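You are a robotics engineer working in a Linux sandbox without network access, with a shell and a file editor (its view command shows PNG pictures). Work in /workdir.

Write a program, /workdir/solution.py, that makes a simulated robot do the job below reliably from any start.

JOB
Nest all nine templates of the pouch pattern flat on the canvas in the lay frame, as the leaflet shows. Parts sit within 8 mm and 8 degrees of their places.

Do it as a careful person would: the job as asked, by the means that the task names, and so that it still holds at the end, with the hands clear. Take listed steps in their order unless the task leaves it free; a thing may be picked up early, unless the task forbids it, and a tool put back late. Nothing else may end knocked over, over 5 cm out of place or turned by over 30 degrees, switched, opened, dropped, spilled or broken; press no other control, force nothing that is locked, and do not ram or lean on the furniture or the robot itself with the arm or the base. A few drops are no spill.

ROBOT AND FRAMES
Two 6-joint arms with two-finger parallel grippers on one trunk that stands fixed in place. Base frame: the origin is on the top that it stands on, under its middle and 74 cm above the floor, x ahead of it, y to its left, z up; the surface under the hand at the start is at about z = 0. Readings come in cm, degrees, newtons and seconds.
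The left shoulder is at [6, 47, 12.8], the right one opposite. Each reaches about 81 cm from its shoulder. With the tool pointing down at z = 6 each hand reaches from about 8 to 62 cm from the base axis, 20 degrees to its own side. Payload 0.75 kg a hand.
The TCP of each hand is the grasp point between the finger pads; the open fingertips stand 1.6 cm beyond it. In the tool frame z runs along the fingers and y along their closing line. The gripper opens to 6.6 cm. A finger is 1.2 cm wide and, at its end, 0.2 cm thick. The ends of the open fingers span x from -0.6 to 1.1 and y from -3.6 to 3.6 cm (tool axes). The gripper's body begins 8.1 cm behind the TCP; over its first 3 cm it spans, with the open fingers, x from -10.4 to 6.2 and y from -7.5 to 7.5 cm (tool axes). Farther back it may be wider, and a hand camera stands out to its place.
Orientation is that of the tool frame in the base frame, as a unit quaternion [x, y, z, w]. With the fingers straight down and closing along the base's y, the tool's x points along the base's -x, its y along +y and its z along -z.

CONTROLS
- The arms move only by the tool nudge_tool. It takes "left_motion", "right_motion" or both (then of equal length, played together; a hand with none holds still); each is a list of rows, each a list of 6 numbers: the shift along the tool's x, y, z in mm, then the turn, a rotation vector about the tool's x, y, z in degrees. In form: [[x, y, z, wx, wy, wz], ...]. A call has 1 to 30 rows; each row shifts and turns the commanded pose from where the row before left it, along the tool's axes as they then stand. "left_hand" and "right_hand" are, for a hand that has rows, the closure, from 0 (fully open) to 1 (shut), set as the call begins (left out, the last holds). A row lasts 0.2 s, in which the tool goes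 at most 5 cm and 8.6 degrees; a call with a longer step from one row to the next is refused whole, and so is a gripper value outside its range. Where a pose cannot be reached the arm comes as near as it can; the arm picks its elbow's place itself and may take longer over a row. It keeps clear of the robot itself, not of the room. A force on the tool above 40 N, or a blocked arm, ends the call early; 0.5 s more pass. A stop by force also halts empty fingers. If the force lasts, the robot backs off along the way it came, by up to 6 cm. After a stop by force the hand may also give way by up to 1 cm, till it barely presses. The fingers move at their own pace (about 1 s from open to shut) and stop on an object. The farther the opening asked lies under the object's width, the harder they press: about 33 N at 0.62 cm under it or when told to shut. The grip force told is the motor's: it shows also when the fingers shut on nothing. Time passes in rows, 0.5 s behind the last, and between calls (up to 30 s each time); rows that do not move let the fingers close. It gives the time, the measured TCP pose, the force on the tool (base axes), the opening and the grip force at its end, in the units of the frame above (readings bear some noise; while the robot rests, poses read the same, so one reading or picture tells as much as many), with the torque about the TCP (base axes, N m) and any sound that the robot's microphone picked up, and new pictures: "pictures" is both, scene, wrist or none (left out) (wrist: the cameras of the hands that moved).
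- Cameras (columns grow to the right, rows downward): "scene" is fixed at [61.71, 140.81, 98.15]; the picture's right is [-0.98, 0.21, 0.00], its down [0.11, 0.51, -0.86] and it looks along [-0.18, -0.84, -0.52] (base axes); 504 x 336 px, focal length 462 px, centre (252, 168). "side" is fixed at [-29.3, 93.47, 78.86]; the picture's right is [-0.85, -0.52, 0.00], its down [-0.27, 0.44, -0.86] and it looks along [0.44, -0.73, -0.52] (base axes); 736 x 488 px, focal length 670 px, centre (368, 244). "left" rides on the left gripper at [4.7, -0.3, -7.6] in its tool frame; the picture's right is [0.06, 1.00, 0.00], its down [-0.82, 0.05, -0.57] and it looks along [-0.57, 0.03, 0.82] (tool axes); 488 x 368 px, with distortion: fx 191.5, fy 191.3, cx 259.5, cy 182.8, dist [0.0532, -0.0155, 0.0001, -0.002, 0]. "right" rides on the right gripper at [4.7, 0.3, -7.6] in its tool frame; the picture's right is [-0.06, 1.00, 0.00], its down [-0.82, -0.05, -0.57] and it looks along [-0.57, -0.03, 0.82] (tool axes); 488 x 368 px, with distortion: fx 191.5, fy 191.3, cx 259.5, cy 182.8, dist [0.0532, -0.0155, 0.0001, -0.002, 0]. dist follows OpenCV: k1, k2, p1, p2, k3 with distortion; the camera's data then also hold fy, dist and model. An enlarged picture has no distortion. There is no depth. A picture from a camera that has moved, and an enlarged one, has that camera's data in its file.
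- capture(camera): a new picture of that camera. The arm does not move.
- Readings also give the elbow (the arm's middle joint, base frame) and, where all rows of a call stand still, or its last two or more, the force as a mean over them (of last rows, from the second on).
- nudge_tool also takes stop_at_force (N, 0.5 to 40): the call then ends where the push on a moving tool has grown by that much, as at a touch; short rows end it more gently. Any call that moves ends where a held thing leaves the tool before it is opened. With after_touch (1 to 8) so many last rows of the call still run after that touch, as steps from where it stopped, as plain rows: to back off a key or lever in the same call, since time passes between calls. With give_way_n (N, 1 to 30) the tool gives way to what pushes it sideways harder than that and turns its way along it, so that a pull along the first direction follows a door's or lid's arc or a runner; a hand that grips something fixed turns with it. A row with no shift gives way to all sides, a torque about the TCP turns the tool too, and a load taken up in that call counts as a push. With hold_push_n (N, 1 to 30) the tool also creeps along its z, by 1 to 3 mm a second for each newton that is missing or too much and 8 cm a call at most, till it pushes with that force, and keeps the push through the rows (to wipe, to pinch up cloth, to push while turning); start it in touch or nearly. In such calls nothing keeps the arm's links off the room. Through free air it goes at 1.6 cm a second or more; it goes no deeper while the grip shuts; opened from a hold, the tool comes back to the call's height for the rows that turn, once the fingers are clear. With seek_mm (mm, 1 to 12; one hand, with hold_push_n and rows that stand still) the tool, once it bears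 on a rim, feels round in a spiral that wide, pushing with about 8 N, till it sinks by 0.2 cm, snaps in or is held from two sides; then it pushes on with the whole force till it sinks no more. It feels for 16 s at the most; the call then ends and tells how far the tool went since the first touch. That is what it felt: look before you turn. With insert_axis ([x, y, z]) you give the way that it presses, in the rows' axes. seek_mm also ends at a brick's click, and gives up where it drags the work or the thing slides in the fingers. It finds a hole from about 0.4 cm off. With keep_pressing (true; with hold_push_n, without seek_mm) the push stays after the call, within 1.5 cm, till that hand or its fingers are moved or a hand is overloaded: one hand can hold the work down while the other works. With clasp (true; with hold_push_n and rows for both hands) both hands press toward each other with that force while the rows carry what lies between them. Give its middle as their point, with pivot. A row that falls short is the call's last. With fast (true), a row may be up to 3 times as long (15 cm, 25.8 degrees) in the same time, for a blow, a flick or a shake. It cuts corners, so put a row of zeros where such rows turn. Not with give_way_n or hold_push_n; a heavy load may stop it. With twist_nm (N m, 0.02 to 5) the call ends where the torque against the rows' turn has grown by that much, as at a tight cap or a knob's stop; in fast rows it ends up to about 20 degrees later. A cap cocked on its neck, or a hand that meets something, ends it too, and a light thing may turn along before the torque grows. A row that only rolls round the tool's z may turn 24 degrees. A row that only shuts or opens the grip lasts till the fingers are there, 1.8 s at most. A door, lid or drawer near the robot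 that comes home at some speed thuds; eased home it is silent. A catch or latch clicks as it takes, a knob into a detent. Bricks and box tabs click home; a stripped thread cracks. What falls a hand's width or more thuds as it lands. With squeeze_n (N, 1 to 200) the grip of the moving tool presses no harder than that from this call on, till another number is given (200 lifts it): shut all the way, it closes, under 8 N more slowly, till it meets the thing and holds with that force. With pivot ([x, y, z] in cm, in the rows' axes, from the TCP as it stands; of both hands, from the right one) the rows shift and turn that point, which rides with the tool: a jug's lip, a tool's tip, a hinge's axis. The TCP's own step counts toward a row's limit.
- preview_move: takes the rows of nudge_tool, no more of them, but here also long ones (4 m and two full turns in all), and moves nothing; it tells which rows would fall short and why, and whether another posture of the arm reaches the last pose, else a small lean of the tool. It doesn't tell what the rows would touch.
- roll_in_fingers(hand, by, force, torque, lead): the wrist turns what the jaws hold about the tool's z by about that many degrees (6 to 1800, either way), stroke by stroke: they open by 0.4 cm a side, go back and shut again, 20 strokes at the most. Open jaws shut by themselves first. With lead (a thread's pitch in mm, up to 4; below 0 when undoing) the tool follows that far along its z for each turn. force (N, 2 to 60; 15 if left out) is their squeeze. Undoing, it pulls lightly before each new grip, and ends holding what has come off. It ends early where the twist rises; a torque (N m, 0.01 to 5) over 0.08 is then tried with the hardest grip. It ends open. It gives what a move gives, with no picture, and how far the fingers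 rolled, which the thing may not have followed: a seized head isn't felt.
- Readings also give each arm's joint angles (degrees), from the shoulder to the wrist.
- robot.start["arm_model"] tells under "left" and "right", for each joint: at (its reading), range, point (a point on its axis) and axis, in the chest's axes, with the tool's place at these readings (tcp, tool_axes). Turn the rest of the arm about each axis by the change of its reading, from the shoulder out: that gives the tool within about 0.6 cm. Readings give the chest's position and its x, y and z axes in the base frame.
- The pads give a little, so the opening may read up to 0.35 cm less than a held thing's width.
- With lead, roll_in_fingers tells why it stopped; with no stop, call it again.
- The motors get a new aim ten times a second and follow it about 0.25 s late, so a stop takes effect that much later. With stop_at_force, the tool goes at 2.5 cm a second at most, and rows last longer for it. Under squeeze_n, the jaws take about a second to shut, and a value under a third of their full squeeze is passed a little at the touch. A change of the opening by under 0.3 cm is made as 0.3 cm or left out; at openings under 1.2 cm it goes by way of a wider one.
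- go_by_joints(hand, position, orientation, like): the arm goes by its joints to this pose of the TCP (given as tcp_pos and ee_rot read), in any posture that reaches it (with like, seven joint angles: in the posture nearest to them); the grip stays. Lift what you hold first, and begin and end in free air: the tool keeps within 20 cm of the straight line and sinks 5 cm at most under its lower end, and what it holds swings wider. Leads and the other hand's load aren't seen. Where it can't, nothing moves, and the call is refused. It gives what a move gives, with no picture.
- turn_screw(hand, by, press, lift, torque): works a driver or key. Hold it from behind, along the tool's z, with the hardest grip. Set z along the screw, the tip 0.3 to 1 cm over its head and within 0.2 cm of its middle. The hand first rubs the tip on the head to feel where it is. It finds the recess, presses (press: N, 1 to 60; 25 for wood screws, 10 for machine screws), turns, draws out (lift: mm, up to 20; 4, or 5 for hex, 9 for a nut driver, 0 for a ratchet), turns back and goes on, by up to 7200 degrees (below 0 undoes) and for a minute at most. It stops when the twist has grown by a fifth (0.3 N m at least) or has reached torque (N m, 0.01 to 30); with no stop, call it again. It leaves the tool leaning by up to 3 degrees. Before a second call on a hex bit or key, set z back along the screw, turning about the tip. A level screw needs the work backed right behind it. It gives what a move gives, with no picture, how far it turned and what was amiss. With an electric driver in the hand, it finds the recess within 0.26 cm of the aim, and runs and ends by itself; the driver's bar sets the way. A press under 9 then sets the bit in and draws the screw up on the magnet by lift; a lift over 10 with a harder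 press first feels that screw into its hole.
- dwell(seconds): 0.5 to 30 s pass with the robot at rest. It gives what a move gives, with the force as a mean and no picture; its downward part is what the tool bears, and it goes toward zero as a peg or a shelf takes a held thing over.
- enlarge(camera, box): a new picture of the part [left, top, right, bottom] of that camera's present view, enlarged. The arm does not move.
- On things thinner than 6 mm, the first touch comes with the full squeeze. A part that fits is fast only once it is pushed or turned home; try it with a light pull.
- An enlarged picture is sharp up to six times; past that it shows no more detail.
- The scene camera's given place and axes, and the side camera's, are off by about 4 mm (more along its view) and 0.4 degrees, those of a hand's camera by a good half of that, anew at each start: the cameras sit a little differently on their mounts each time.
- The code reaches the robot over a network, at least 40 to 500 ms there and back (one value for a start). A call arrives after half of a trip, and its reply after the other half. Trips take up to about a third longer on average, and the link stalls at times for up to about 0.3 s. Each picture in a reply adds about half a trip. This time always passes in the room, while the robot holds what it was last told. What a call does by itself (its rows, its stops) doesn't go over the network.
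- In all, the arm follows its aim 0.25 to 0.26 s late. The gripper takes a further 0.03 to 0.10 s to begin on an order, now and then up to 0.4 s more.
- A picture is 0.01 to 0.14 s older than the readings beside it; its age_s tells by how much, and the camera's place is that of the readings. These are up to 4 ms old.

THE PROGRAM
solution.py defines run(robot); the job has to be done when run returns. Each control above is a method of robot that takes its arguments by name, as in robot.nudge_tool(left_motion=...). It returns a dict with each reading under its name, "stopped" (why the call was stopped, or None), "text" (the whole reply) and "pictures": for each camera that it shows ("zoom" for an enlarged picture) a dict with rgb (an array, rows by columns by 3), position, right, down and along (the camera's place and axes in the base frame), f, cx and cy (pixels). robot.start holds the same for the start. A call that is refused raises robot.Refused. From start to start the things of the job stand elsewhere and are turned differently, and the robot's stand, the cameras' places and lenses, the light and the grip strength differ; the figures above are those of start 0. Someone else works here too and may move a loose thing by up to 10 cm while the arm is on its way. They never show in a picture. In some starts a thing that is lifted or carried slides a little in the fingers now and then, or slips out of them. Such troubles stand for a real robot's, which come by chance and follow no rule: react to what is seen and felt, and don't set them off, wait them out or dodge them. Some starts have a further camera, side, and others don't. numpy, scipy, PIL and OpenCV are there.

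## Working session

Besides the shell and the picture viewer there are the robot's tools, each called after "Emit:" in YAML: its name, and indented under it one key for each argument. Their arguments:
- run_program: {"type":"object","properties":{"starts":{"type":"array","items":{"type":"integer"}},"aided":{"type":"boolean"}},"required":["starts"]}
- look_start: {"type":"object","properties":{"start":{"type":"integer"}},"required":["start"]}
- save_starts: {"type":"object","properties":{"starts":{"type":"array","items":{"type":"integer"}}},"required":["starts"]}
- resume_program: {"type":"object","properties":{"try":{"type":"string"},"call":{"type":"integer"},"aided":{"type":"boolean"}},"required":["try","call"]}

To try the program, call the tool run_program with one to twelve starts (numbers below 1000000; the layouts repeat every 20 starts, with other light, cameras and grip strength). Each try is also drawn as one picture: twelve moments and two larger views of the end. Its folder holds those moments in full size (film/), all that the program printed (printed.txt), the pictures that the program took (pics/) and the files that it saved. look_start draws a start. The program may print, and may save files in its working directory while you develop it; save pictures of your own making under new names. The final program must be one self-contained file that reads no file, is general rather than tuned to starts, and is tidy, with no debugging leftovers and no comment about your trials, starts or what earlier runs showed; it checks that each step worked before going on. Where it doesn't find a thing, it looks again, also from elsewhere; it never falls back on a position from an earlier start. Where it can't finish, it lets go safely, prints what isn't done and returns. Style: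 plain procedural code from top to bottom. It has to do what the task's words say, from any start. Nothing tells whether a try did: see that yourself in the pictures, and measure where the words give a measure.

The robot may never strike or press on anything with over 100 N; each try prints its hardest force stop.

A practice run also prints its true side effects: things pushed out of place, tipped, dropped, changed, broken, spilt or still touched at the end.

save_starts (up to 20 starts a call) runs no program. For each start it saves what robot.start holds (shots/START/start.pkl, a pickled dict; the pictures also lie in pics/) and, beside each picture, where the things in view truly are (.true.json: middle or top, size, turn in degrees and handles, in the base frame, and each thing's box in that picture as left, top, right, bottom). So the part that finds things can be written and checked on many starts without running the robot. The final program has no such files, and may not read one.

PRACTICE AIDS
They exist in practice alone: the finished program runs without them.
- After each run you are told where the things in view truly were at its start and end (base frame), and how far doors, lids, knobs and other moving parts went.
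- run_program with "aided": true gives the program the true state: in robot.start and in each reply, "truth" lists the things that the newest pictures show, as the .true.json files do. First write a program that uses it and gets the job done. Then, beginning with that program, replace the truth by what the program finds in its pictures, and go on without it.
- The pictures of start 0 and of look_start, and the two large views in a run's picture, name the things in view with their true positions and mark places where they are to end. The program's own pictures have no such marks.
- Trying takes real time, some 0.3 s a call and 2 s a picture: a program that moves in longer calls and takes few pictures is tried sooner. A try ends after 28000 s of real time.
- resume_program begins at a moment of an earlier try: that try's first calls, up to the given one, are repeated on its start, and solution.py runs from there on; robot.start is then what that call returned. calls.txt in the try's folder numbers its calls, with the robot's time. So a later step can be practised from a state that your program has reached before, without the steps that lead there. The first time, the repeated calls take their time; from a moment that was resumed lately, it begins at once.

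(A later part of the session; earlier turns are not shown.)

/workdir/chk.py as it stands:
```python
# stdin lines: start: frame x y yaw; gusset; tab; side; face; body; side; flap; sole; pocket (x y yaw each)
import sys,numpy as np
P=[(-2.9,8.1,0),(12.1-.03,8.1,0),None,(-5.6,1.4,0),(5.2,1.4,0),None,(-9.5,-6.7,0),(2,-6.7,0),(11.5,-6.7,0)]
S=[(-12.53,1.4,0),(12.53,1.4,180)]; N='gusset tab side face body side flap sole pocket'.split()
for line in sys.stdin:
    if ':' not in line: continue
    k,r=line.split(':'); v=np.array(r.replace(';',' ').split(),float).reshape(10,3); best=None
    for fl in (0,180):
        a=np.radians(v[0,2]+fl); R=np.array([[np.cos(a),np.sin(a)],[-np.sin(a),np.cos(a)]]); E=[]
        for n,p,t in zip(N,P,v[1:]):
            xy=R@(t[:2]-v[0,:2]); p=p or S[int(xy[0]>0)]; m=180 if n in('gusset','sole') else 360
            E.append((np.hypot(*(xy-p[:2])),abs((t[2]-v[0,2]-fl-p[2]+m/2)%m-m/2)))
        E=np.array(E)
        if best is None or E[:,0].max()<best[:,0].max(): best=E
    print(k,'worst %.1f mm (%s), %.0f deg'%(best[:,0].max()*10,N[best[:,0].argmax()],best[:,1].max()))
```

Emit:
run_program:
  starts: [2004,2026,2047,2069,2091,2115,2137,2159,2176,2180]

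```text
start 2004: the program ran to its end; ended at 653 s after 340 calls; force stops 0; side effects: none; picture: runs/020_start2004/film.png
truly, at the start (base frame, cm): lay frame middle [32.9, -1.0, 1.0], turned 175.0 degrees; gusset template middle [36.4, 44.6, 2.1], turned -7.0 degrees; tab template middle [23.3, -39.7, 2.1], turned 1.0 degrees; side template middle [36.9, -40.4, 2.1], turned -89.0 degrees; face panel template middle [44.7, 32.5, 2.1], turned 83.0 degrees; body panel template middle [44.4, -29.6, 2.1], turned -89.0 degrees; side template middle [22.8, -28.8, 2.1], turned 1.0 degrees; flap template middle [33.9, 33.8, 2.1], turned 83.0 degrees; sole panel template middle [33.3, -29.5, 2.1], turned -89.0 degrees; pocket template middle [24.2, 35.0, 2.1], turned -7.0 degrees; pouch fittings board middle [34.7, -33.3, 0.6], turned -89.0 degrees; pouch leaflet middle [66.2, 7.4, 13.3], turned -91.0 degrees; pouch parts board middle [35.5, 37.1, 0.6], turned -97.0 degrees
truly, at the end (base frame, cm): lay frame middle [32.9, -1.0, 1.0], turned 175.0 degrees; gusset template middle [35.2, -9.5, 2.6], turned 175.0 degrees; tab template middle [20.1, -8.1, 2.6], turned 175.0 degrees; side template middle [45.4, -3.6, 2.6], turned 176.0 degrees; face panel template middle [38.6, -3.0, 2.6], turned 175.0 degrees; body panel template middle [27.6, -2.2, 2.6], turned 175.0 degrees; side template middle [20.1, -1.5, 2.6], turned -5.0 degrees; flap template middle [42.8, 5.0, 2.6], turned 175.0 degrees; sole panel template middle [31.3, 6.0, 2.6], turned -5.0 degrees; pocket template middle [21.9, 6.6, 2.6], turned 175.0 degrees; pouch parts board middle [35.5, 37.1, 0.6], turned -97.0 degrees; pouch fittings board middle [34.7, -33.3, 0.6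], turned -89.0 degrees
All nine templates lie in their places.

start 2026: the program ran to its end; ended at 698 s after 360 calls; force stops 0; side effects: none; picture: runs/020_start2026/film.png
truly, at the start (base frame, cm): lay frame middle [35.2, 7.3, 1.0], turned -89.0 degrees; gusset template middle [33.5, 47.0, 2.1], turned -2.0 degrees; tab template middle [17.1, -29.9, 2.1], turned 33.0 degrees; side template middle [27.6, -32.8, 2.1], turned -103.0 degrees; face panel template middle [42.9, 35.7, 2.1], turned 88.0 degrees; body panel template middle [37.5, -24.3, 2.1], turned -103.0 degrees; side template middle [16.9, -18.2, 2.1], turned -13.0 degrees; flap template middle [32.0, 36.0, 2.1], turned 88.0 degrees; sole panel template middle [26.8, -21.5, 2.1], turned -103.0 degrees; pocket template middle [23.1, 34.8, 2.1], turned 12.0 degrees; pouch fittings board middle [27.3, -25.5, 0.6], turned -103.0 degrees; pouch leaflet middle [61.5, 3.2, 13.3], turned -91.0 degrees; pouch parts board middle [33.3, 39.5, 0.6], turned -92.0 degrees
truly, at the end (base frame, cm): lay frame middle [35.2, 7.3, 1.0], turned -89.0 degrees; gusset template middle [43.4, 10.5, 2.6], turned 91.0 degrees; tab template middle [43.7, -4.6, 2.6], turned -89.0 degrees; side template middle [36.6, 20.0, 2.6], turned -89.0 degrees; face panel template middle [36.7, 13.2, 2.6], turned -89.0 degrees; body panel template middle [36.9, 2.1, 2.6], turned -89.0 degrees; side template middle [37.0, -5.3, 2.6], turned 91.0 degrees; flap template middle [28.3, 16.7, 2.6], turned -89.0 degrees; sole panel template middle [28.5, 5.0, 2.6], turned -89.0 degrees; pocket template middle [28.7, -4.3, 2.6], turned -88.0 degrees; pouch parts board middle [33.3, 39.5, 0.6], turned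 -92.0 degrees; pouch fittings board middle [27.3, -25.5, 0.6], turned -103.0 degrees
the left hand was stopped: stopped in row 6 (left hand): the held thing left the tool; the commanded pose is now the measured one
All nine templates lie in their places.

start 2047: the program ran to its end; ended at 594 s after 306 calls; force stops 0; side effects: none; picture: runs/020_start2047/film.png
truly, at the start (base frame, cm): lay frame middle [35.0, 7.1, 1.0], turned 86.0 degrees; gusset template middle [37.4, 48.4, 2.1], turned -9.0 degrees; tab template middle [28.8, -37.1, 2.1], turned -170.0 degrees; side template middle [43.5, -35.3, 2.1], turned -89.0 degrees; face panel template middle [45.3, 36.1, 2.1], turned 81.0 degrees; body panel template middle [51.0, -24.6, 2.1], turned -89.0 degrees; side template middle [29.5, -23.8, 2.1], turned 1.0 degrees; flap template middle [34.5, 37.8, 2.1], turned 81.0 degrees; sole panel template middle [39.9, -24.5, 2.1], turned -89.0 degrees; pocket template middle [25.8, 43.0, 2.1], turned 152.0 degrees; pouch fittings board middle [41.4, -28.3, 0.6], turned -89.0 degrees; pouch leaflet middle [67.0, 6.6, 13.3], turned -89.0 degrees; pouch parts board middle [36.2, 41.0, 0.6], turned -99.0 degrees
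truly, at the end (base frame, cm): lay frame middle [35.0, 7.1, 1.0], turned 86.0 degrees; gusset template middle [43.5, 9.5, 2.6], turned 86.0 degrees; tab template middle [42.4, -5.7, 2.6], turned -95.0 degrees; side template middle [35.8, -5.6, 2.6], turned 86.0 degrees; face panel template middle [37.0, 12.8, 2.6], turned -94.0 degrees; body panel template middle [36.1, 1.8, 2.6], turned -94.0 degrees; side template middle [37.6, 19.6, 2.6], turned -94.0 degrees; flap template middle [29.1, 17.0, 2.6], turned -94.0 degrees; sole panel template middle [28.2, 5.5, 2.6], turned 86.0 degrees; pocket template middle [27.5, -4.1, 2.6], turned -94.0 degrees; pouch parts board middle [36.2, 41.0, 0.6], turned -99.0 degrees; pouch fittings board middle [41.4, -28.3, 0.6], turned -89.0 degrees
All nine templates lie in their places.

start 2069: the program ran to its end; ended at 651 s after 351 calls; force stops 0; side effects: none; picture: runs/020_start2069/film.png
truly, at the start (base frame, cm): lay frame middle [38.3, 1.2, 1.0], turned 89.0 degrees; gusset template middle [34.5, 39.2, 2.1], turned 3.0 degrees; tab template middle [26.3, -34.3, 2.1], turned -13.0 degrees; side template middle [37.7, -37.7, 2.1], turned -99.0 degrees; face panel template middle [44.8, 28.8, 2.1], turned 93.0 degrees; body panel template middle [47.0, -28.5, 2.1], turned -99.0 degrees; side template middle [25.9, -23.9, 2.1], turned -9.0 degrees; flap template middle [33.9, 28.1, 2.1], turned 93.0 degrees; sole panel template middle [36.1, -26.4, 2.1], turned -99.0 degrees; pocket template middle [24.1, 27.6, 2.1], turned 3.0 degrees; pouch fittings board middle [36.8, -30.4, 0.6], turned -99.0 degrees; pouch parts board middle [34.9, 31.7, 0.6], turned -87.0 degrees; pouch leaflet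 middle [64.3, 15.4, 13.3], turned -90.0 degrees
truly, at the end (base frame, cm): lay frame middle [38.3, 1.2, 1.0], turned 89.0 degrees; gusset template middle [46.6, 4.1, 2.6], turned -91.0 degrees; tab template middle [46.3, -11.0, 2.6], turned -92.0 degrees; side template middle [40.0, 13.7, 2.6], turned -91.0 degrees; face panel template middle [39.9, 6.9, 2.6], turned -91.0 degrees; body panel template middle [39.8, -4.0, 2.6], turned -91.0 degrees; side template middle [39.7, -11.4, 2.6], turned 89.0 degrees; flap template middle [31.7, 10.8, 2.6], turned -91.0 degrees; sole panel template middle [31.5, -0.9, 2.6], turned 89.0 degrees; pocket template middle [31.6, -10.3, 2.6], turned -90.0 degrees; pouch parts board middle [34.9, 31.7, 0.6], turned -87.0 degrees; pouch fittings board middle [36.8, -30.4, 0.6], turned -99.0 degrees; pouch leaflet middle [64.3, 15.4, 13.3], turned -90.0 degrees
All nine templates lie in their places.

start 2091: the program ran to its end; ended at 686 s after 324 calls; force stops 0; side effects: none; picture: runs/020_start2091/film.png
truly, at the start (base frame, cm): lay frame middle [28.0, 3.9, 1.0], turned -14.0 degrees; gusset template middle [34.2, 48.5, 2.1], turned 2.0 degrees; tab template middle [39.6, -35.5, 2.1], turned -57.0 degrees; side template middle [29.2, -34.0, 2.1], turned -97.0 degrees; face panel template middle [44.2, 37.8, 2.1], turned 92.0 degrees; body panel template middle [38.2, -24.5, 2.1], turned -97.0 degrees; side template middle [17.0, -28.0, 2.1], turned 177.0 degrees; flap template middle [33.3, 37.5, 2.1], turned 92.0 degrees; sole panel template middle [27.3, -22.8, 2.1], turned -97.0 degrees; pocket template middle [23.5, 37.2, 2.1], turned 2.0 degrees; pouch fittings board middle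 [28.2, -26.7, 0.6], turned -97.0 degrees; pouch leaflet middle [58.5, 3.5, 13.3], turned -91.0 degrees; pouch parts board middle [34.4, 41.0, 0.6], turned -88.0 degrees
truly, at the end (base frame, cm): lay frame middle [28.0, 3.9, 1.0], turned -14.0 degrees; gusset template middle [28.9, -4.8, 2.6], turned -14.0 degrees; tab template middle [14.1, -1.2, 2.6], turned 166.0 degrees; side template middle [39.8, -0.7, 2.6], turned 167.0 degrees; face panel template middle [33.2, 1.0, 2.6], turned 166.0 degrees; body panel template middle [22.5, 3.6, 2.6], turned 166.0 degrees; side template middle [15.4, 5.4, 2.6], turned -14.0 degrees; flap template middle [38.7, 8.1, 2.6], turned 166.0 degrees; sole panel template middle [27.5, 11.0, 2.6], turned -14.0 degrees; pocket template middle [18.3, 13.1, 2.6], turned 166.0 degrees; pouch parts board middle [34.4, 41.0, 0.6], turned -88.0 degrees; pouch fittings board middle [28.2, -26.7, 0.6], turned -97.0 degrees
All nine templates lie in their places.

start 2115: the program ran to its end; ended at 756 s after 368 calls; force stops 0; side effects: none; picture: runs/020_start2115/film.png
truly, at the start (base frame, cm): lay frame middle [35.3, -3.7, 1.0], turned -105.0 degrees; gusset template middle [41.8, 41.3, 2.1], turned 14.0 degrees; tab template middle [26.1, -42.0, 2.1], turned 0.0 degrees; side template middle [39.7, -42.9, 2.1], turned -90.0 degrees; face panel template middle [53.8, 33.0, 2.1], turned 104.0 degrees; body panel template middle [47.4, -32.3, 2.1], turned -90.0 degrees; side template middle [25.9, -31.1, 2.1], turned 0.0 degrees; flap template middle [43.2, 30.4, 2.1], turned 104.0 degrees; sole panel template middle [36.3, -32.0, 2.1], turned -90.0 degrees; pocket template middle [33.7, 28.0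, 2.1], turned 14.0 degrees; pouch fittings board middle [37.7, -35.8, 0.6], turned -90.0 degrees; pouch leaflet middle [66.0, -5.7, 13.3], turned -88.0 degrees; pouch parts board middle [43.5, 34.1, 0.6], turned -76.0 degrees
truly, at the end (base frame, cm): lay frame middle [35.3, -3.7, 1.0], turned -105.0 degrees; gusset template middle [44.1, -2.9, 2.6], turned -105.0 degrees; tab template middle [40.2, -17.4, 2.6], turned -105.0 degrees; side template middle [40.2, 8.0, 2.6], turned -105.0 degrees; face panel template middle [38.5, 1.3, 2.6], turned -105.0 degrees; body panel template middle [35.5, -9.2, 2.6], turned -105.0 degrees; side template middle [33.6, -16.2, 2.6], turned 75.0 degrees; flap template middle [31.3, 7.3, 2.6], turned -105.0 degrees; sole panel template middle [28.3, -4.0, 2.6], turned 75.0 degrees; pocket template middle [25.8, -13.2, 2.6], turned -105.0 degrees; pouch fittings board middle [37.7, -35.8, 0.6], turned -90.0 degrees; pouch parts board middle [43.5, 34.1, 0.6], turned -76.0 degrees
All nine templates lie in their places.

start 2137: the program ran to its end; ended at 777 s after 357 calls; force stops 0; side effects: none; picture: runs/020_start2137/film.png
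truly, at the start (base frame, cm): lay frame middle [37.7, 7.2, 1.0], turned -87.0 degrees; gusset template middle [37.7, 50.7, 2.1], turned -8.0 degrees; tab template middle [17.0, -33.8, 2.1], turned 170.0 degrees; side template middle [31.5, -35.4, 2.1], turned -100.0 degrees; face panel template middle [42.1, 39.3, 2.1], turned 78.0 degrees; body panel template middle [40.9, -26.3, 2.1], turned -100.0 degrees; side template middle [19.9, -21.4, 2.1], turned -10.0 degrees; flap template middle [31.4, 41.6, 2.1], turned 78.0 degrees; sole panel template middle [30.0, -24.1, 2.1], turned -100.0 degrees; pocket template middle [21.1, 46.0, 2.1], turned -85.0 degrees; pouch fittings board middle [30.7, -28.1, 0.6], turned -100.0 degrees; pouch leaflet middle [61.8, 6.3, 13.3], turned -90.0 degrees; pouch parts board middle [33.3, 44.7, 0.6], turned -102.0 degrees
truly, at the end (base frame, cm): lay frame middle [37.7, 7.2, 1.0], turned -87.0 degrees; gusset template middle [45.8, 10.6, 2.6], turned 93.0 degrees; tab template middle [46.7, -4.4, 2.6], turned -87.0 degrees; side template middle [38.7, 19.9, 2.6], turned -86.0 degrees; face panel template middle [39.0, 13.0, 2.6], turned -87.0 degrees; body panel template middle [39.8, 2.0, 2.6], turned -87.0 degrees; side template middle [40.0, -5.2, 2.6], turned 93.0 degrees; flap template middle [30.5, 16.2, 2.6], turned -87.0 degrees; sole panel template middle [31.1, 4.6, 2.6], turned 93.0 degrees; pocket template middle [31.6, -4.8, 2.6], turned -87.0 degrees; pouch parts board middle [33.3, 44.7, 0.6], turned -102.0 degrees; pouch fittings board middle [30.7, -28.1, 0.6], turned -100.0 degrees
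All nine templates lie in their places.

start 2159: the program ran to its end; ended at 748 s after 379 calls; force stops 0; side effects: none; picture: runs/020_start2159/film.png
truly, at the start (base frame, cm): lay frame middle [26.2, 8.5, 1.0], turned 10.0 degrees; gusset template middle [34.5, 48.3, 2.1], turned -4.0 degrees; tab template middle [19.7, -33.4, 2.1], turned -106.0 degrees; side template middle [29.7, -36.4, 2.1], turned -99.0 degrees; face panel template middle [43.5, 36.7, 2.1], turned 86.0 degrees; body panel template middle [39.0, -27.2, 2.1], turned -99.0 degrees; side template middle [18.0, -22.4, 2.1], turned -9.0 degrees; flap template middle [32.6, 37.4, 2.1], turned 86.0 degrees; sole panel template middle [28.1, -25.0, 2.1], turned -99.0 degrees; pocket template middle [22.8, 38.0, 2.1], turned -4.0 degrees; pouch leaflet middle [60.8, 4.7, 13.3], turned -92.0 degrees; pouch fittings board middle [28.9, -29.0, 0.6], turned -99.0 degrees; pouch parts board middle [34.0, 40.8, 0.6], turned -94.0 degrees
truly, at the end (base frame, cm): lay frame middle [26.2, 8.5, 1.0], turned 10.0 degrees; gusset template middle [30.7, 0.9, 2.6], turned 10.0 degrees; tab template middle [15.7, -1.8, 2.6], turned -170.0 degrees; side template middle [14.1, 4.5, 2.6], turned 10.0 degrees; face panel template middle [32.3, 7.9, 2.6], turned -170.0 degrees; body panel template middle [21.4, 6.0, 2.6], turned -170.0 degrees; side template middle [39.0, 9.1, 2.6], turned -170.0 degrees; flap template middle [34.3, 16.7, 2.6], turned -170.0 degrees; sole panel template middle [22.9, 14.7, 2.6], turned -170.0 degrees; pocket template middle [13.6, 13.1, 2.6], turned -170.0 degrees; pouch parts board middle [34.0, 40.8, 0.6], turned -94.0 degrees; pouch fittings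 board middle [28.9, -29.0, 0.6], turned -99.0 degrees
All nine templates lie in their places.

start 2176: the program ran to its end; ended at 612 s after 316 calls; force stops 0; side effects: none; picture: runs/020_start2176/film.png
truly, at the start (base frame, cm): lay frame middle [28.5, 6.8, 1.0], turned 149.0 degrees; gusset template middle [37.9, 50.7, 2.1], turned 4.0 degrees; tab template middle [20.7, -35.6, 2.1], turned 71.0 degrees; side template middle [35.6, -35.6, 2.1], turned -84.0 degrees; face panel template middle [48.4, 40.5, 2.1], turned 94.0 degrees; body panel template middle [42.1, -24.2, 2.1], turned -84.0 degrees; side template middle [20.6, -25.4, 2.1], turned 6.0 degrees; flap template middle [37.5, 39.7, 2.1], turned 94.0 degrees; sole panel template middle [31.0, -25.2, 2.1], turned -84.0 degrees; pocket template middle [26.5, 36.7, 2.1], turned -48.0 degrees; pouch fittings board middle [32.8, -28.8, 0.6], turned -84.0 degrees; pouch leaflet middle [60.6, 8.4, 13.3], turned -90.0 degrees; pouch parts board middle [38.4, 43.2, 0.6], turned -86.0 degrees
truly, at the end (base frame, cm): lay frame middle [28.5, 6.8, 1.0], turned 149.0 degrees; gusset template middle [26.9, -1.8, 2.6], turned 149.0 degrees; tab template middle [13.9, 5.8, 2.6], turned 149.0 degrees; side template middle [16.8, 11.8, 2.6], turned -30.0 degrees; face panel template middle [32.7, 2.5, 2.6], turned 150.0 degrees; body panel template middle [23.2, 8.0, 2.6], turned 150.0 degrees; side template middle [38.6, -1.1, 2.6], turned 150.0 degrees; flap template middle [40.0, 7.7, 2.6], turned 149.0 degrees; sole panel template middle [30.1, 13.5, 2.6], turned -31.0 degrees; pocket template middle [21.9, 18.4, 2.6], turned 149.0 degrees; pouch parts board middle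 [38.4, 43.2, 0.6], turned -86.0 degrees; pouch fittings board middle [32.8, -28.8, 0.6], turned -84.0 degrees
All nine templates lie in their places.

start 2180: the program ran to its end; ended at 653 s after 310 calls; force stops 0; side effects: none; picture: runs/020_start2180/film.png
truly, at the start (base frame, cm): lay frame middle [33.5, -0.1, 1.0], turned -8.0 degrees; gusset template middle [35.1, 37.3, 2.1], turned -3.0 degrees; tab template middle [24.8, -35.9, 2.1], turned -1.0 degrees; side template middle [38.4, -37.1, 2.1], turned -91.0 degrees; face panel template middle [44.3, 25.8, 2.1], turned 87.0 degrees; body panel template middle [46.3, -26.7, 2.1], turned -91.0 degrees; side template middle [24.8, -25.0, 2.1], turned -1.0 degrees; flap template middle [33.4, 26.4, 2.1], turned 87.0 degrees; sole panel template middle [35.2, -26.1, 2.1], turned -91.0 degrees; pocket template middle [22.5, 30.1, 2.1], turned -60.0 degrees; pouch fittings board middle [36.5, -29.9, 0.6], turned -91.0 degrees; pouch leaflet middle [66.0, 7.8, 13.3], turned -93.0 degrees; pouch parts board middle [34.8, 29.8, 0.6], turned -93.0 degrees
truly, at the end (base frame, cm): lay frame middle [33.5, -0.1, 1.0], turned -8.0 degrees; gusset template middle [35.3, -8.8, 2.6], turned 172.0 degrees; tab template middle [20.3, -6.6, 2.6], turned 172.0 degrees; side template middle [45.7, -3.5, 2.6], turned 172.0 degrees; face panel template middle [39.0, -2.6, 2.6], turned 172.0 degrees; body panel template middle [28.1, -1.0, 2.6], turned 172.0 degrees; side template middle [20.8, 0.1, 2.6], turned -8.0 degrees; flap template middle [43.9, 5.2, 2.6], turned 172.0 degrees; sole panel template middle [32.3, 6.7, 2.6], turned -8.0 degrees; pocket template middle [23.0, 8.1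, 2.6], turned 171.0 degrees; pouch parts board middle [34.8, 29.8, 0.6], turned -93.0 degrees; pouch fittings board middle [36.5, -29.9, 0.6], turned -91.0 degrees
All nine templates lie in their places.
```

```bash
cd /workdir; cmp solution.py final_v8.py && python chk.py <<'E'
2004: 32.9 -1.0 175;35.2 -9.5 175;20.1 -8.1 175;45.4 -3.6 176;38.6 -3.0 175;27.6 -2.2 175;20.1 -1.5 -5;42.8 5.0 175;31.3 6.0 -5;21.9 6.6 175
2026: 35.2 7.3 -89;43.4 10.5 91;43.7 -4.6 -89;36.6 20.0 -89;36.7 13.2 -89;36.9 2.1 -89;37.0 -5.3 91;28.3 16.7 -89;28.5 5.0 -89;28.7 -4.3 -88
2047: 35.0 7.1 86;43.5 9.5 86;42.4 -5.7 -95;35.8 -5.6 86;37.0 12.8 -94;36.1 1.8 -94;37.6 19.6 -94;29.1 17.0 -94;28.2 5.5 86;27.5 -4.1 -94
2069: 38.3 1.2 89;46.6 4.1 -91;46.3 -11.0 -92;40.0 13.7 -91;39.9 6.9 -91;39.8 -4.0 -91;39.7 -11.4 89;31.7 10.8 -91;31.5 -0.9 89;31.6 -10.3 -90
2091: 28.0 3.9 -14;28.9 -4.8 -14;14.1 -1.2 166;39.8 -0.7 167;33.2 1.0 166;22.5 3.6 166;15.4 5.4 -14;38.7 8.1 166;27.5 11.0 -14;18.3 13.1 166
2115: 35.3 -3.7 -105;44.1 -2.9 -105;40.2 -17.4 -105;40.2 8.0 -105;38.5 1.3 -105;35.5 -9.2 -105;33.6 -16.2 75;31.3 7.3 -105;28.3 -4.0 75;25.8 -13.2 -105
2137: 37.7 7.2 -87;45.8 10.6 93;46.7 -4.4 -87;38.7 19.9 -86;39.0 13.0 -87;39.8 2.0 -87;40.0 -5.2 93;30.5 16.2 -87;31.1 4.6 93;31.6 -4.8 -87
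2159: 26.2 8.5 10;30.7 0.9 10;15.7 -1.8 -170;14.1 4.5 10;32.3 7.9 -170;21.4 6.0 -170;39.0 9.1 -170;34.3 16.7 -170;22.9 14.7 -170;13.6 13.1 -170
2176: 28.5 6.8 149;26.9 -1.8 149;13.9 5.8 149;16.8 11.8 -30;32.7 2.5 150;23.2 8.0 150;38.6 -1.1 150;40.0 7.7 149;30.1 13.5 -31;21.9 18.4 149
2180: 33.5 -0.1 -8;35.3 -8.8 172;20.3 -6.6 172;45.7 -3.5 172;39.0 -2.6 172;28.1 -1.0 172;20.8 0.1 -8;43.9 5.2 172;32.3 6.7 -8;23.0 8.1 171
E
```

```text
2004 worst 2.8 mm (side), 1 deg
2026 worst 3.4 mm (face), 1 deg
2047 worst 3.4 mm (side), 1 deg
2069 worst 2.3 mm (pocket), 1 deg
2091 worst 2.8 mm (tab), 1 deg
2115 worst 4.0 mm (face), 0 deg
2137 worst 4.4 mm (body), 1 deg
2159 worst 4.5 mm (side), 0 deg
2176 worst 3.5 mm (side), 1 deg
2180 worst 3.7 mm (face), 1 deg
```

View /workdir/runs/020_start2026/film.png

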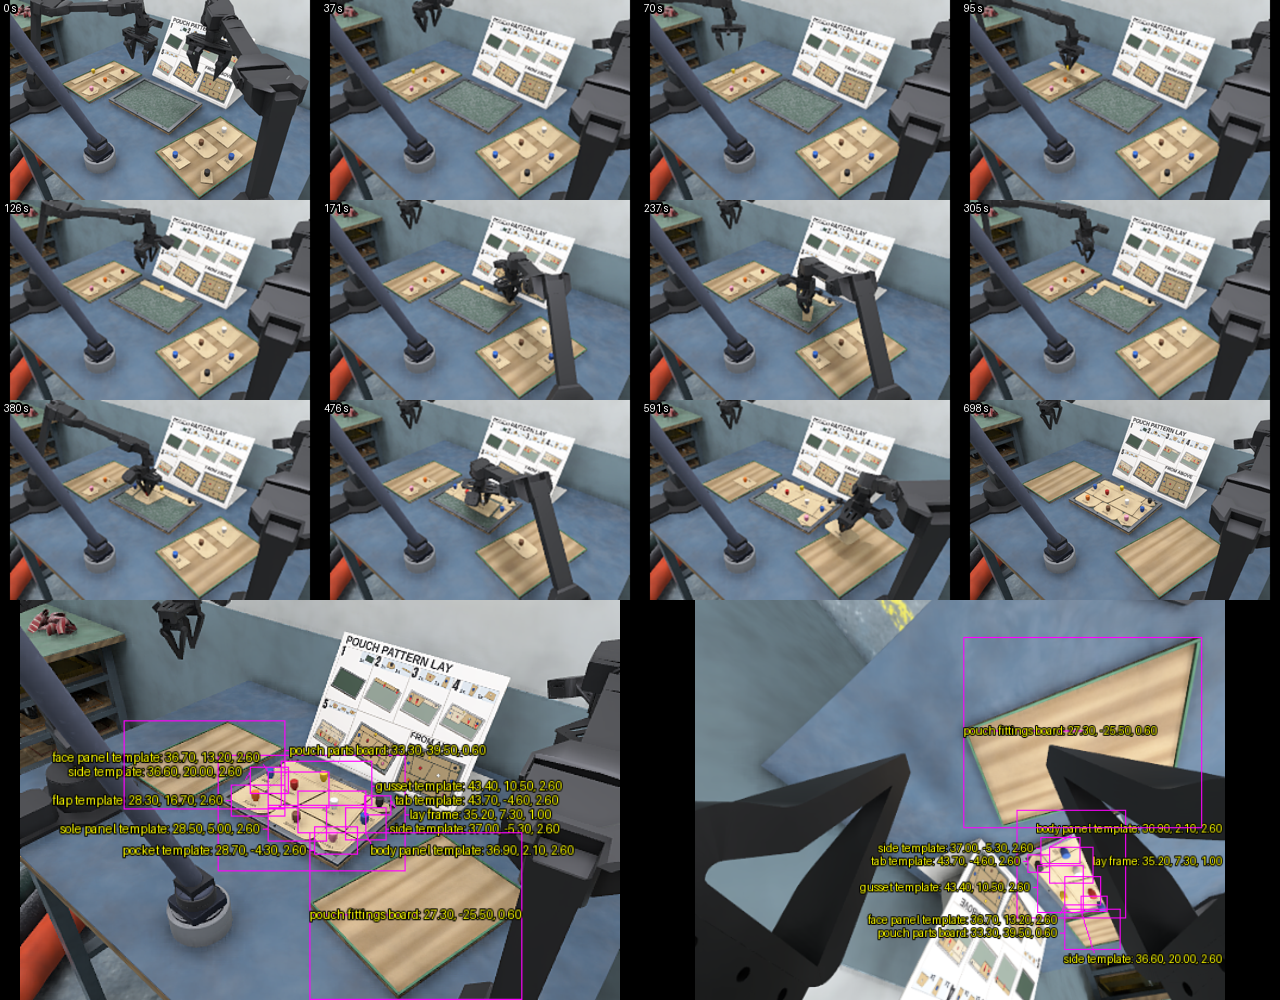

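Emit:
run_program:
  starts: [3001,3022,3043,3065,3088,3110,3132,3153,3174,3198]

```text
start 3001: the program ran to its end; ended at 621 s after 308 calls; force stops 0; side effects: none; picture: runs/021_start3001/film.png
truly, at the start (base frame, cm): lay frame middle [28.2, 4.4, 1.0], turned -169.0 degrees; gusset template middle [33.5, 50.2, 2.1], turned -8.0 degrees; tab template middle [24.7, -34.8, 2.1], turned 1.0 degrees; side template middle [38.4, -35.4, 2.1], turned -89.0 degrees; face panel template middle [41.6, 38.0, 2.1], turned 82.0 degrees; body panel template middle [45.8, -24.6, 2.1], turned -89.0 degrees; side template middle [24.9, -26.3, 2.1], turned 171.0 degrees; flap template middle [30.8, 39.5, 2.1], turned 82.0 degrees; sole panel template middle [34.7, -24.6, 2.1], turned -89.0 degrees; pocket template middle [20.7, 44.1, 2.1], turned -25.0 degrees; pouch fittings board middle [36.2, -28.3, 0.6], turned -89.0 degrees; pouch parts board middle [32.4, 42.8, 0.6], turned -98.0 degrees
truly, at the end (base frame, cm): lay frame middle [28.2, 4.4, 1.0], turned -169.0 degrees; gusset template middle [32.9, -3.1, 2.6], turned 11.0 degrees; tab template middle [18.0, -6.1, 2.6], turned -169.0 degrees; side template middle [40.9, 5.3, 2.6], turned -168.0 degrees; face panel template middle [34.2, 4.1, 2.6], turned -169.0 degrees; body panel template middle [23.4, 1.8, 2.6], turned -168.0 degrees; side template middle [16.2, 0.3, 2.6], turned 12.0 degrees; flap template middle [36.2, 12.7, 2.6], turned -169.0 degrees; sole panel template middle [24.8, 10.5, 2.6], turned -169.0 degrees; pocket template middle [15.4, 8.6, 2.6], turned -169.0 degrees; pouch parts board middle [32.4, 42.8, 0.6], turned -98.0 degrees; pouch fittings board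 middle [36.2, -28.3, 0.6], turned -89.0 degrees
All nine templates lie in their places.

start 3022: the program ran to its end; ended at 807 s after 359 calls; force stops 0; side effects: none; picture: runs/021_start3022/film.png
truly, at the start (base frame, cm): lay frame middle [38.0, 7.7, 1.0], turned -91.0 degrees; gusset template middle [39.3, 49.9, 2.1], turned 1.0 degrees; tab template middle [23.7, -32.4, 2.1], turned -145.0 degrees; side template middle [35.3, -32.1, 2.1], turned -85.0 degrees; face panel template middle [49.1, 39.1, 2.1], turned 91.0 degrees; body panel template middle [42.1, -21.0, 2.1], turned -85.0 degrees; side template middle [21.4, -21.4, 2.1], turned 1.0 degrees; flap template middle [38.2, 38.9, 2.1], turned 91.0 degrees; sole panel template middle [31.0, -21.5, 2.1], turned -85.0 degrees; pocket template middle [27.9, 41.8, 2.1], turned 174.0 degrees; pouch fittings board middle [32.7, -25.2, 0.6], turned -85.0 degrees; pouch leaflet middle [61.3, 4.3, 13.3], turned -90.0 degrees; pouch parts board middle [39.4, 42.4, 0.6], turned -89.0 degrees
truly, at the end (base frame, cm): lay frame middle [38.0, 7.7, 1.0], turned -91.0 degrees; gusset template middle [46.3, 10.6, 2.6], turned -91.0 degrees; tab template middle [46.0, -4.6, 2.6], turned -91.0 degrees; side template middle [39.4, -4.9, 2.6], turned 89.0 degrees; face panel template middle [39.7, 13.4, 2.6], turned -91.0 degrees; body panel template middle [39.6, 2.5, 2.6], turned -91.0 degrees; side template middle [39.9, 20.3, 2.6], turned -92.0 degrees; flap template middle [31.5, 17.3, 2.6], turned -91.0 degrees; sole panel template middle [31.3, 5.6, 2.6], turned 89.0 degrees; pocket template middle [31.2, -3.7, 2.6], turned -91.0 degrees; pouch parts board middle [39.4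, 42.4, 0.6], turned -89.0 degrees; pouch fittings board middle [32.7, -25.2, 0.6], turned -85.0 degrees
the right hand was stopped: stopped in row 4 (right hand): the held thing left the tool; the commanded pose is now the measured one
the side 2 has moved
All nine templates lie in their places.

start 3043: the program ran to its end; ended at 2726 s after 1421 calls; force stops 0; side effects: pouch side b broken; picture: runs/021_start3043/film.png
truly, at the start (base frame, cm): lay frame middle [28.2, 9.5, 1.0], turned 165.0 degrees; gusset template middle [33.8, 50.0, 2.1], turned -6.0 degrees; tab template middle [28.3, -36.7, 2.1], turned 4.0 degrees; side template middle [41.9, -36.6, 2.1], turned -86.0 degrees; face panel template middle [42.3, 38.1, 2.1], turned 84.0 degrees; body panel template middle [48.8, -25.5, 2.1], turned -86.0 degrees; side template middle [27.3, -25.8, 2.1], turned 4.0 degrees; flap template middle [31.4, 39.2, 2.1], turned 84.0 degrees; sole panel template middle [37.7, -26.0, 2.1], turned -86.0 degrees; pocket template middle [21.3, 37.2, 2.1], turned -55.0 degrees; pouch fittings board middle [39.4, -29.6, 0.6], turned -86.0 degrees; pouch leaflet middle [61.4, 10.7, 13.3], turned -89.0 degrees; pouch parts board middle [33.0, 42.6, 0.6], turned -96.0 degrees
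truly, at the end (base frame, cm): lay frame middle [28.3, 9.4, 1.0], turned 165.0 degrees; gusset template middle [33.6, 50.0, 2.1], turned 175.0 degrees; tab template middle [14.4, 4.6, 2.6], turned 165.0 degrees; side template middle [15.6, 11.1, 2.6], turned -15.0 degrees; face panel template middle [33.4, 6.2, 2.6], turned 165.0 degrees; body panel template middle [22.8, 9.2, 2.6], turned 165.0 degrees; side template middle [39.7, 4.6, 2.6], turned 166.0 degrees; flap template middle [39.2, 13.1, 2.6], turned 166.0 degrees; sole panel template middle [27.9, 16.4, 2.6], turned -15.0 degrees; pocket template middle [18.8, 18.9, 2.6], turned 164.0 degrees; pouch parts board middle [33.0, 42.5, 0.6], turned -96.0 degrees; pouch fittings board middle [39.4, -29.6, 0.6], turned -86.0 degrees
the fingers missed the knob of the side 1
the fingers did not get to the knob of the side 1
the side 1 has moved
the side 1 has moved
the flap has moved
the side 1 is not where it was
the fingers did not get to the knob of the side 1
the fingers did not get to the knob of the side 1
there is no room for the gusset
there is no room for the gusset
there is no room for the gusset
there is no room for the gusset
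there is no room for the gusset
there is no room for the gusset
there is no room for the gusset
there is no room for the gusset
there is no room for the gusset
there is no room for the gusset
there is no room for the gusset
there is no room for the gusset
there is no room for the gusset
there is no room for the gusset
there is no room for the gusset
there is no room for the gusset
there is no room for the gusset
there is no room for the gusset
there is no room for the gusset
there is no room for the gusset
there is no room for the gusset
there is no room for the gusset
there is no room for the gusset
the frame is not where it was
Not done: gusset, tab, side 1, face, side 2, body, pocket, sole, flap

start 3065: the program ran to its end; ended at 673 s after 338 calls; force stops 0; side effects: none; picture: runs/021_start3065/film.png
truly, at the start (base frame, cm): lay frame middle [34.3, 3.1, 1.0], turned 170.0 degrees; gusset template middle [33.2, 41.0, 2.1], turned 12.0 degrees; tab template middle [26.1, -40.3, 2.1], turned 16.0 degrees; side template middle [39.4, -37.4, 2.1], turned -74.0 degrees; face panel template middle [44.9, 32.2, 2.1], turned 102.0 degrees; body panel template middle [43.9, -25.1, 2.1], turned -74.0 degrees; side template middle [22.9, -29.8, 2.1], turned 16.0 degrees; flap template middle [34.2, 30.0, 2.1], turned 102.0 degrees; sole panel template middle [33.2, -27.8, 2.1], turned -74.0 degrees; pocket template middle [24.6, 28.0, 2.1], turned 12.0 degrees; pouch fittings board middle [35.6, -31.1, 0.6], turned -74.0 degrees; pouch parts board middle [34.7, 33.7, 0.6], turned -78.0 degrees; pouch leaflet middle [66.5, -3.6, 13.3], turned -93.0 degrees
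truly, at the end (base frame, cm): lay frame middle [34.3, 3.1, 1.0], turned 170.0 degrees; gusset template middle [35.7, -5.5, 2.6], turned 170.0 degrees; tab template middle [20.9, -2.9, 2.6], turned 170.0 degrees; side template middle [21.5, 3.8, 2.6], turned -10.0 degrees; face panel template middle [39.7, 0.6, 2.6], turned 170.0 degrees; body panel template middle [28.9, 2.5, 2.6], turned 170.0 degrees; side template middle [46.4, -0.7, 2.6], turned 170.0 degrees; flap template middle [44.7, 8.2, 2.6], turned 170.0 degrees; sole panel template middle [33.2, 10.1, 2.6], turned -10.0 degrees; pocket template middle [24.0, 11.8, 2.6], turned 170.0 degrees; pouch parts board middle [34.7, 33.7, 0.6], turned -78.0 degrees; pouch fittings board middle [35.6, -31.1, 0.6], turned -74.0 degrees
All nine templates lie in their places.

start 3088: the program ran to its end; ended at 776 s after 365 calls; force stops 0; side effects: none; picture: runs/021_start3088/film.png
truly, at the start (base frame, cm): lay frame middle [39.7, -5.5, 1.0], turned -86.0 degrees; gusset template middle [32.1, 37.2, 2.1], turned 4.0 degrees; tab template middle [31.0, -45.3, 2.1], turned 109.0 degrees; side template middle [48.1, -46.1, 2.1], turned 77.0 degrees; face panel template middle [42.5, 27.0, 2.1], turned 94.0 degrees; body panel template middle [48.0, -35.3, 2.1], turned -93.0 degrees; side template middle [26.6, -33.0, 2.1], turned -3.0 degrees; flap template middle [31.7, 26.2, 2.1], turned 94.0 degrees; sole panel template middle [36.9, -34.4, 2.1], turned -93.0 degrees; pocket template middle [21.9, 25.5, 2.1], turned 4.0 degrees; pouch fittings board middle [38.2, -38.3, 0.6], turned -93.0 degrees; pouch parts board middle [32.6, 29.8, 0.6], turned -86.0 degrees; pouch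 leaflet middle [64.9, 1.7, 13.3], turned -89.0 degrees
truly, at the end (base frame, cm): lay frame middle [39.7, -5.5, 1.0], turned -86.0 degrees; gusset template middle [47.8, -2.0, 2.6], turned 94.0 degrees; tab template middle [48.7, -17.1, 2.6], turned -87.0 degrees; side template middle [42.1, -18.0, 2.6], turned 93.0 degrees; face panel template middle [41.0, 0.3, 2.6], turned -87.0 degrees; body panel template middle [41.7, -10.6, 2.6], turned -87.0 degrees; side template middle [40.5, 7.2, 2.6], turned -86.0 degrees; flap template middle [32.4, 3.5, 2.6], turned -86.0 degrees; sole panel template middle [33.2, -8.1, 2.6], turned 94.0 degrees; pocket template middle [33.9, -17.4, 2.6], turned -86.0 degrees; pouch fittings board middle [38.2, -38.3, 0.6], turned -93.0 degrees; pouch parts board middle [32.6, 29.8, 0.6], turned -86.0 degrees
All nine templates lie in their places.

start 3110: the program ran to its end; ended at 803 s after 342 calls; force stops 0; side effects: none; picture: runs/021_start3110/film.png
truly, at the start (base frame, cm): lay frame middle [42.3, 1.7, 1.0], turned -95.0 degrees; gusset template middle [36.4, 45.4, 2.1], turned -7.0 degrees; tab template middle [26.6, -38.4, 2.1], turned -138.0 degrees; side template middle [38.7, -37.0, 2.1], turned -86.0 degrees; face panel template middle [44.7, 33.3, 2.1], turned 83.0 degrees; body panel template middle [45.5, -25.8, 2.1], turned -86.0 degrees; side template middle [24.0, -26.2, 2.1], turned 4.0 degrees; flap template middle [33.9, 34.6, 2.1], turned 83.0 degrees; sole panel template middle [34.5, -26.3, 2.1], turned -86.0 degrees; pocket template middle [23.5, 32.3, 2.1], turned 166.0 degrees; pouch fittings board middle [36.2, -30.0, 0.6], turned -86.0 degrees; pouch leaflet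 middle [67.0, 2.5, 13.3], turned -89.0 degrees; pouch parts board middle [35.5, 37.9, 0.6], turned -97.0 degrees
truly, at the end (base frame, cm): lay frame middle [42.3, 1.7, 1.0], turned -95.0 degrees; gusset template middle [50.8, 3.8, 2.6], turned 85.0 degrees; tab template middle [49.5, -11.0, 2.6], turned -95.0 degrees; side template middle [45.0, 14.2, 2.6], turned -95.0 degrees; face panel template middle [44.5, 7.4, 2.6], turned -95.0 degrees; body panel template middle [43.5, -3.7, 2.6], turned -95.0 degrees; side template middle [42.7, -11.0, 2.6], turned 85.0 degrees; flap template middle [36.4, 11.8, 2.6], turned -95.0 degrees; sole panel template middle [35.4, 0.2, 2.6], turned 85.0 degrees; pocket template middle [34.7, -9.3, 2.6], turned -95.0 degrees; pouch parts board middle [35.5, 37.9, 0.6], turned -97.0 degrees; pouch fittings board middle [36.2, -30.0, 0.6], turned -86.0 degrees
the flap is not where it was
All nine templates lie in their places.

start 3132: the program ran to its end; ended at 779 s after 340 calls; force stops 0; side effects: none; picture: runs/021_start3132/film.png
truly, at the start (base frame, cm): lay frame middle [29.2, 7.0, 1.0], turned 111.0 degrees; gusset template middle [33.6, 50.3, 2.1], turned -9.0 degrees; tab template middle [21.0, -36.2, 2.1], turned -179.0 degrees; side template middle [33.5, -35.9, 2.1], turned -86.0 degrees; face panel template middle [41.4, 37.9, 2.1], turned 81.0 degrees; body panel template middle [40.4, -24.7, 2.1], turned -86.0 degrees; side template middle [18.9, -25.1, 2.1], turned 4.0 degrees; flap template middle [30.7, 39.6, 2.1], turned 81.0 degrees; sole panel template middle [29.3, -25.3, 2.1], turned -86.0 degrees; pocket template middle [20.5, 43.9, 2.1], turned -90.0 degrees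; pouch fittings board middle [31.0, -29.0, 0.6], turned -86.0 degrees; pouch leaflet middle [61.1, 3.6, 13.3], turned -88.0 degrees; pouch parts board middle [32.4, 42.9, 0.6], turned -99.0 degrees
truly, at the end (base frame, cm): lay frame middle [29.2, 7.0, 1.0], turned 111.0 degrees; gusset template middle [35.8, 12.8, 2.6], turned 111.0 degrees; tab template middle [41.2, -1.3, 2.6], turned -69.0 degrees; side template middle [26.1, 19.4, 2.6], turned -69.0 degrees; face panel template middle [28.6, 13.0, 2.6], turned -69.0 degrees; body panel template middle [32.5, 2.7, 2.6], turned -69.0 degrees; side template middle [35.2, -4.2, 2.6], turned 111.0 degrees; flap template middle [19.4, 13.3, 2.6], turned -69.0 degrees; sole panel template middle [23.8, 2.5, 2.6], turned 111.0 degrees; pocket template middle [27.1, -6.4, 2.6], turned -69.0 degrees; pouch parts board middle [32.4, 42.8, 0.6], turned -99.0 degrees; pouch fittings board middle [31.0, -29.0, 0.6], turned -86.0 degrees
All nine templates lie in their places.

start 3153: the program ran to its end; ended at 810 s after 379 calls; force stops 0; side effects: none; picture: runs/021_start3153/film.png
truly, at the start (base frame, cm): lay frame middle [35.5, 1.9, 1.0], turned 38.0 degrees; gusset template middle [34.4, 44.4, 2.1], turned -1.0 degrees; tab template middle [31.6, -39.2, 2.1], turned -7.0 degrees; side template middle [44.9, -41.9, 2.1], turned -97.0 degrees; face panel template middle [43.8, 33.2, 2.1], turned 89.0 degrees; body panel template middle [53.9, -32.4, 2.1], turned -97.0 degrees; side template middle [32.8, -28.4, 2.1], turned -7.0 degrees; flap template middle [32.9, 33.5, 2.1], turned 89.0 degrees; sole panel template middle [43.0, -30.6, 2.1], turned -97.0 degrees; pocket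 template middle [23.1, 33.7, 2.1], turned -1.0 degrees; pouch fittings board middle [43.9, -34.6, 0.6], turned -97.0 degrees; pouch leaflet middle [67.7, 5.1, 13.3], turned -90.0 degrees; pouch parts board middle [34.2, 37.0, 0.6], turned -91.0 degrees
truly, at the end (base frame, cm): lay frame middle [35.5, 1.9, 1.0], turned 38.0 degrees; gusset template middle [43.0, -2.8, 2.6], turned -142.0 degrees; tab template middle [31.3, -12.0, 2.6], turned -142.0 degrees; side template middle [26.6, -7.3, 2.6], turned 38.0 degrees; face panel template middle [41.1, 4.1, 2.6], turned -142.0 degrees; body panel template middle [32.5, -2.7, 2.6], turned -142.0 degrees; side template middle [46.5, 8.4, 2.6], turned -142.0 degrees; flap template middle [38.8, 12.9, 2.6], turned -142.0 degrees; sole panel template middle [29.7, 5.7, 2.6], turned 38.0 degrees; pocket template middle [22.3, -0.1, 2.6], turned -142.0 degrees; pouch parts board middle [34.2, 37.0, 0.6], turned -91.0 degrees; pouch fittings board middle [43.9, -34.6, 0.6], turned -97.0 degrees
All nine templates lie in their places.

start 3174: the program ran to its end; ended at 860 s after 363 calls; force stops 0; side effects: none; picture: runs/021_start3174/film.png
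truly, at the start (base frame, cm): lay frame middle [32.3, -2.3, 1.0], turned -174.0 degrees; gusset template middle [32.7, 38.5, 2.1], turned 15.0 degrees; tab template middle [26.1, -40.2, 2.1], turned 2.0 degrees; side template middle [39.8, -40.6, 2.1], turned -88.0 degrees; face panel template middle [44.9, 30.3, 2.1], turned 105.0 degrees; body panel template middle [47.1, -29.7, 2.1], turned -88.0 degrees; side template middle [25.6, -29.3, 2.1], turned 2.0 degrees; flap template middle [34.3, 27.5, 2.1], turned 105.0 degrees; sole panel template middle [36.0, -29.8, 2.1], turned -88.0 degrees; pocket template middle [24.9, 25.0, 2.1], turned 15.0 degrees; pouch leaflet middle [65.3, -4.2, 13.3], turned -90.0 degrees; pouch parts board middle [34.6, 31.2, 0.6], turned -75.0 degrees; pouch fittings board middle [37.5, -33.5, 0.6], turned -88.0 degrees
truly, at the end (base frame, cm): lay frame middle [32.3, -2.3, 1.0], turned -174.0 degrees; gusset template middle [36.3, -10.1, 2.6], turned 6.0 degrees; tab template middle [21.1, -11.8, 2.6], turned -174.0 degrees; side template middle [19.8, -5.4, 2.6], turned 6.0 degrees; face panel template middle [37.9, -3.3, 2.6], turned -173.0 degrees; body panel template middle [27.2, -4.5, 2.6], turned -174.0 degrees; side template middle [44.9, -2.5, 2.6], turned -174.0 degrees; flap template middle [40.9, 5.5, 2.6], turned -174.0 degrees; sole panel template middle [29.3, 4.1, 2.6], turned 6.0 degrees; pocket template middle [20.0, 3.1, 2.6], turned -173.0 degrees; pouch fittings board middle [37.5, -33.5, 0.6], turned -88.0 degrees; pouch parts board middle [34.6, 31.2, 0.6], turned -75.0 degrees
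All nine templates lie in their places.

start 3198: the program ran to its end; ended at 672 s after 377 calls; force stops 0; side effects: none; picture: runs/021_start3198/film.png
truly, at the start (base frame, cm): lay frame middle [33.8, 3.6, 1.0], turned -147.0 degrees; gusset template middle [35.1, 44.5, 2.1], turned -5.0 degrees; tab template middle [28.0, -39.4, 2.1], turned -60.0 degrees; side template middle [40.3, -38.4, 2.1], turned -81.0 degrees; face panel template middle [43.7, 32.7, 2.1], turned 85.0 degrees; body panel template middle [46.3, -26.8, 2.1], turned -81.0 degrees; side template middle [24.9, -28.8, 2.1], turned 9.0 degrees; flap template middle [32.9, 33.7, 2.1], turned 85.0 degrees; sole panel template middle [35.3, -28.1, 2.1], turned -81.0 degrees; pocket template middle [23.1, 31.4, 2.1], turned -33.0 degrees; pouch fittings board middle [37.2, -31.7, 0.6], turned -81.0 degrees; pouch leaflet middle [67.8, 3.4, 13.3], turned -90.0 degrees; pouch parts board middle [34.4, 37.1, 0.6], turned -95.0 degrees
truly, at the end (base frame, cm): lay frame middle [33.8, 3.6, 1.0], turned -147.0 degrees; gusset template middle [40.7, -1.8, 2.6], turned -147.0 degrees; tab template middle [28.2, -9.8, 2.6], turned -147.0 degrees; side template middle [45.3, 9.2, 2.6], turned -147.0 degrees; face panel template middle [39.6, 5.4, 2.6], turned -147.0 degrees; body panel template middle [30.3, -0.6, 2.6], turned -147.0 degrees; side template middle [24.1, -4.6, 2.6], turned 33.0 degrees; flap template middle [38.1, 14.3, 2.6], turned -147.0 degrees; sole panel template middle [28.4, 7.9, 2.6], turned 33.0 degrees; pocket template middle [20.4, 2.9, 2.6], turned -147.0 degrees; pouch parts board middle [34.4, 37.1, 0.6], turned -95.0 degrees; pouch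 fittings board middle [37.2, -31.7, 0.6], turned -81.0 degrees
All nine templates lie in their places.
```

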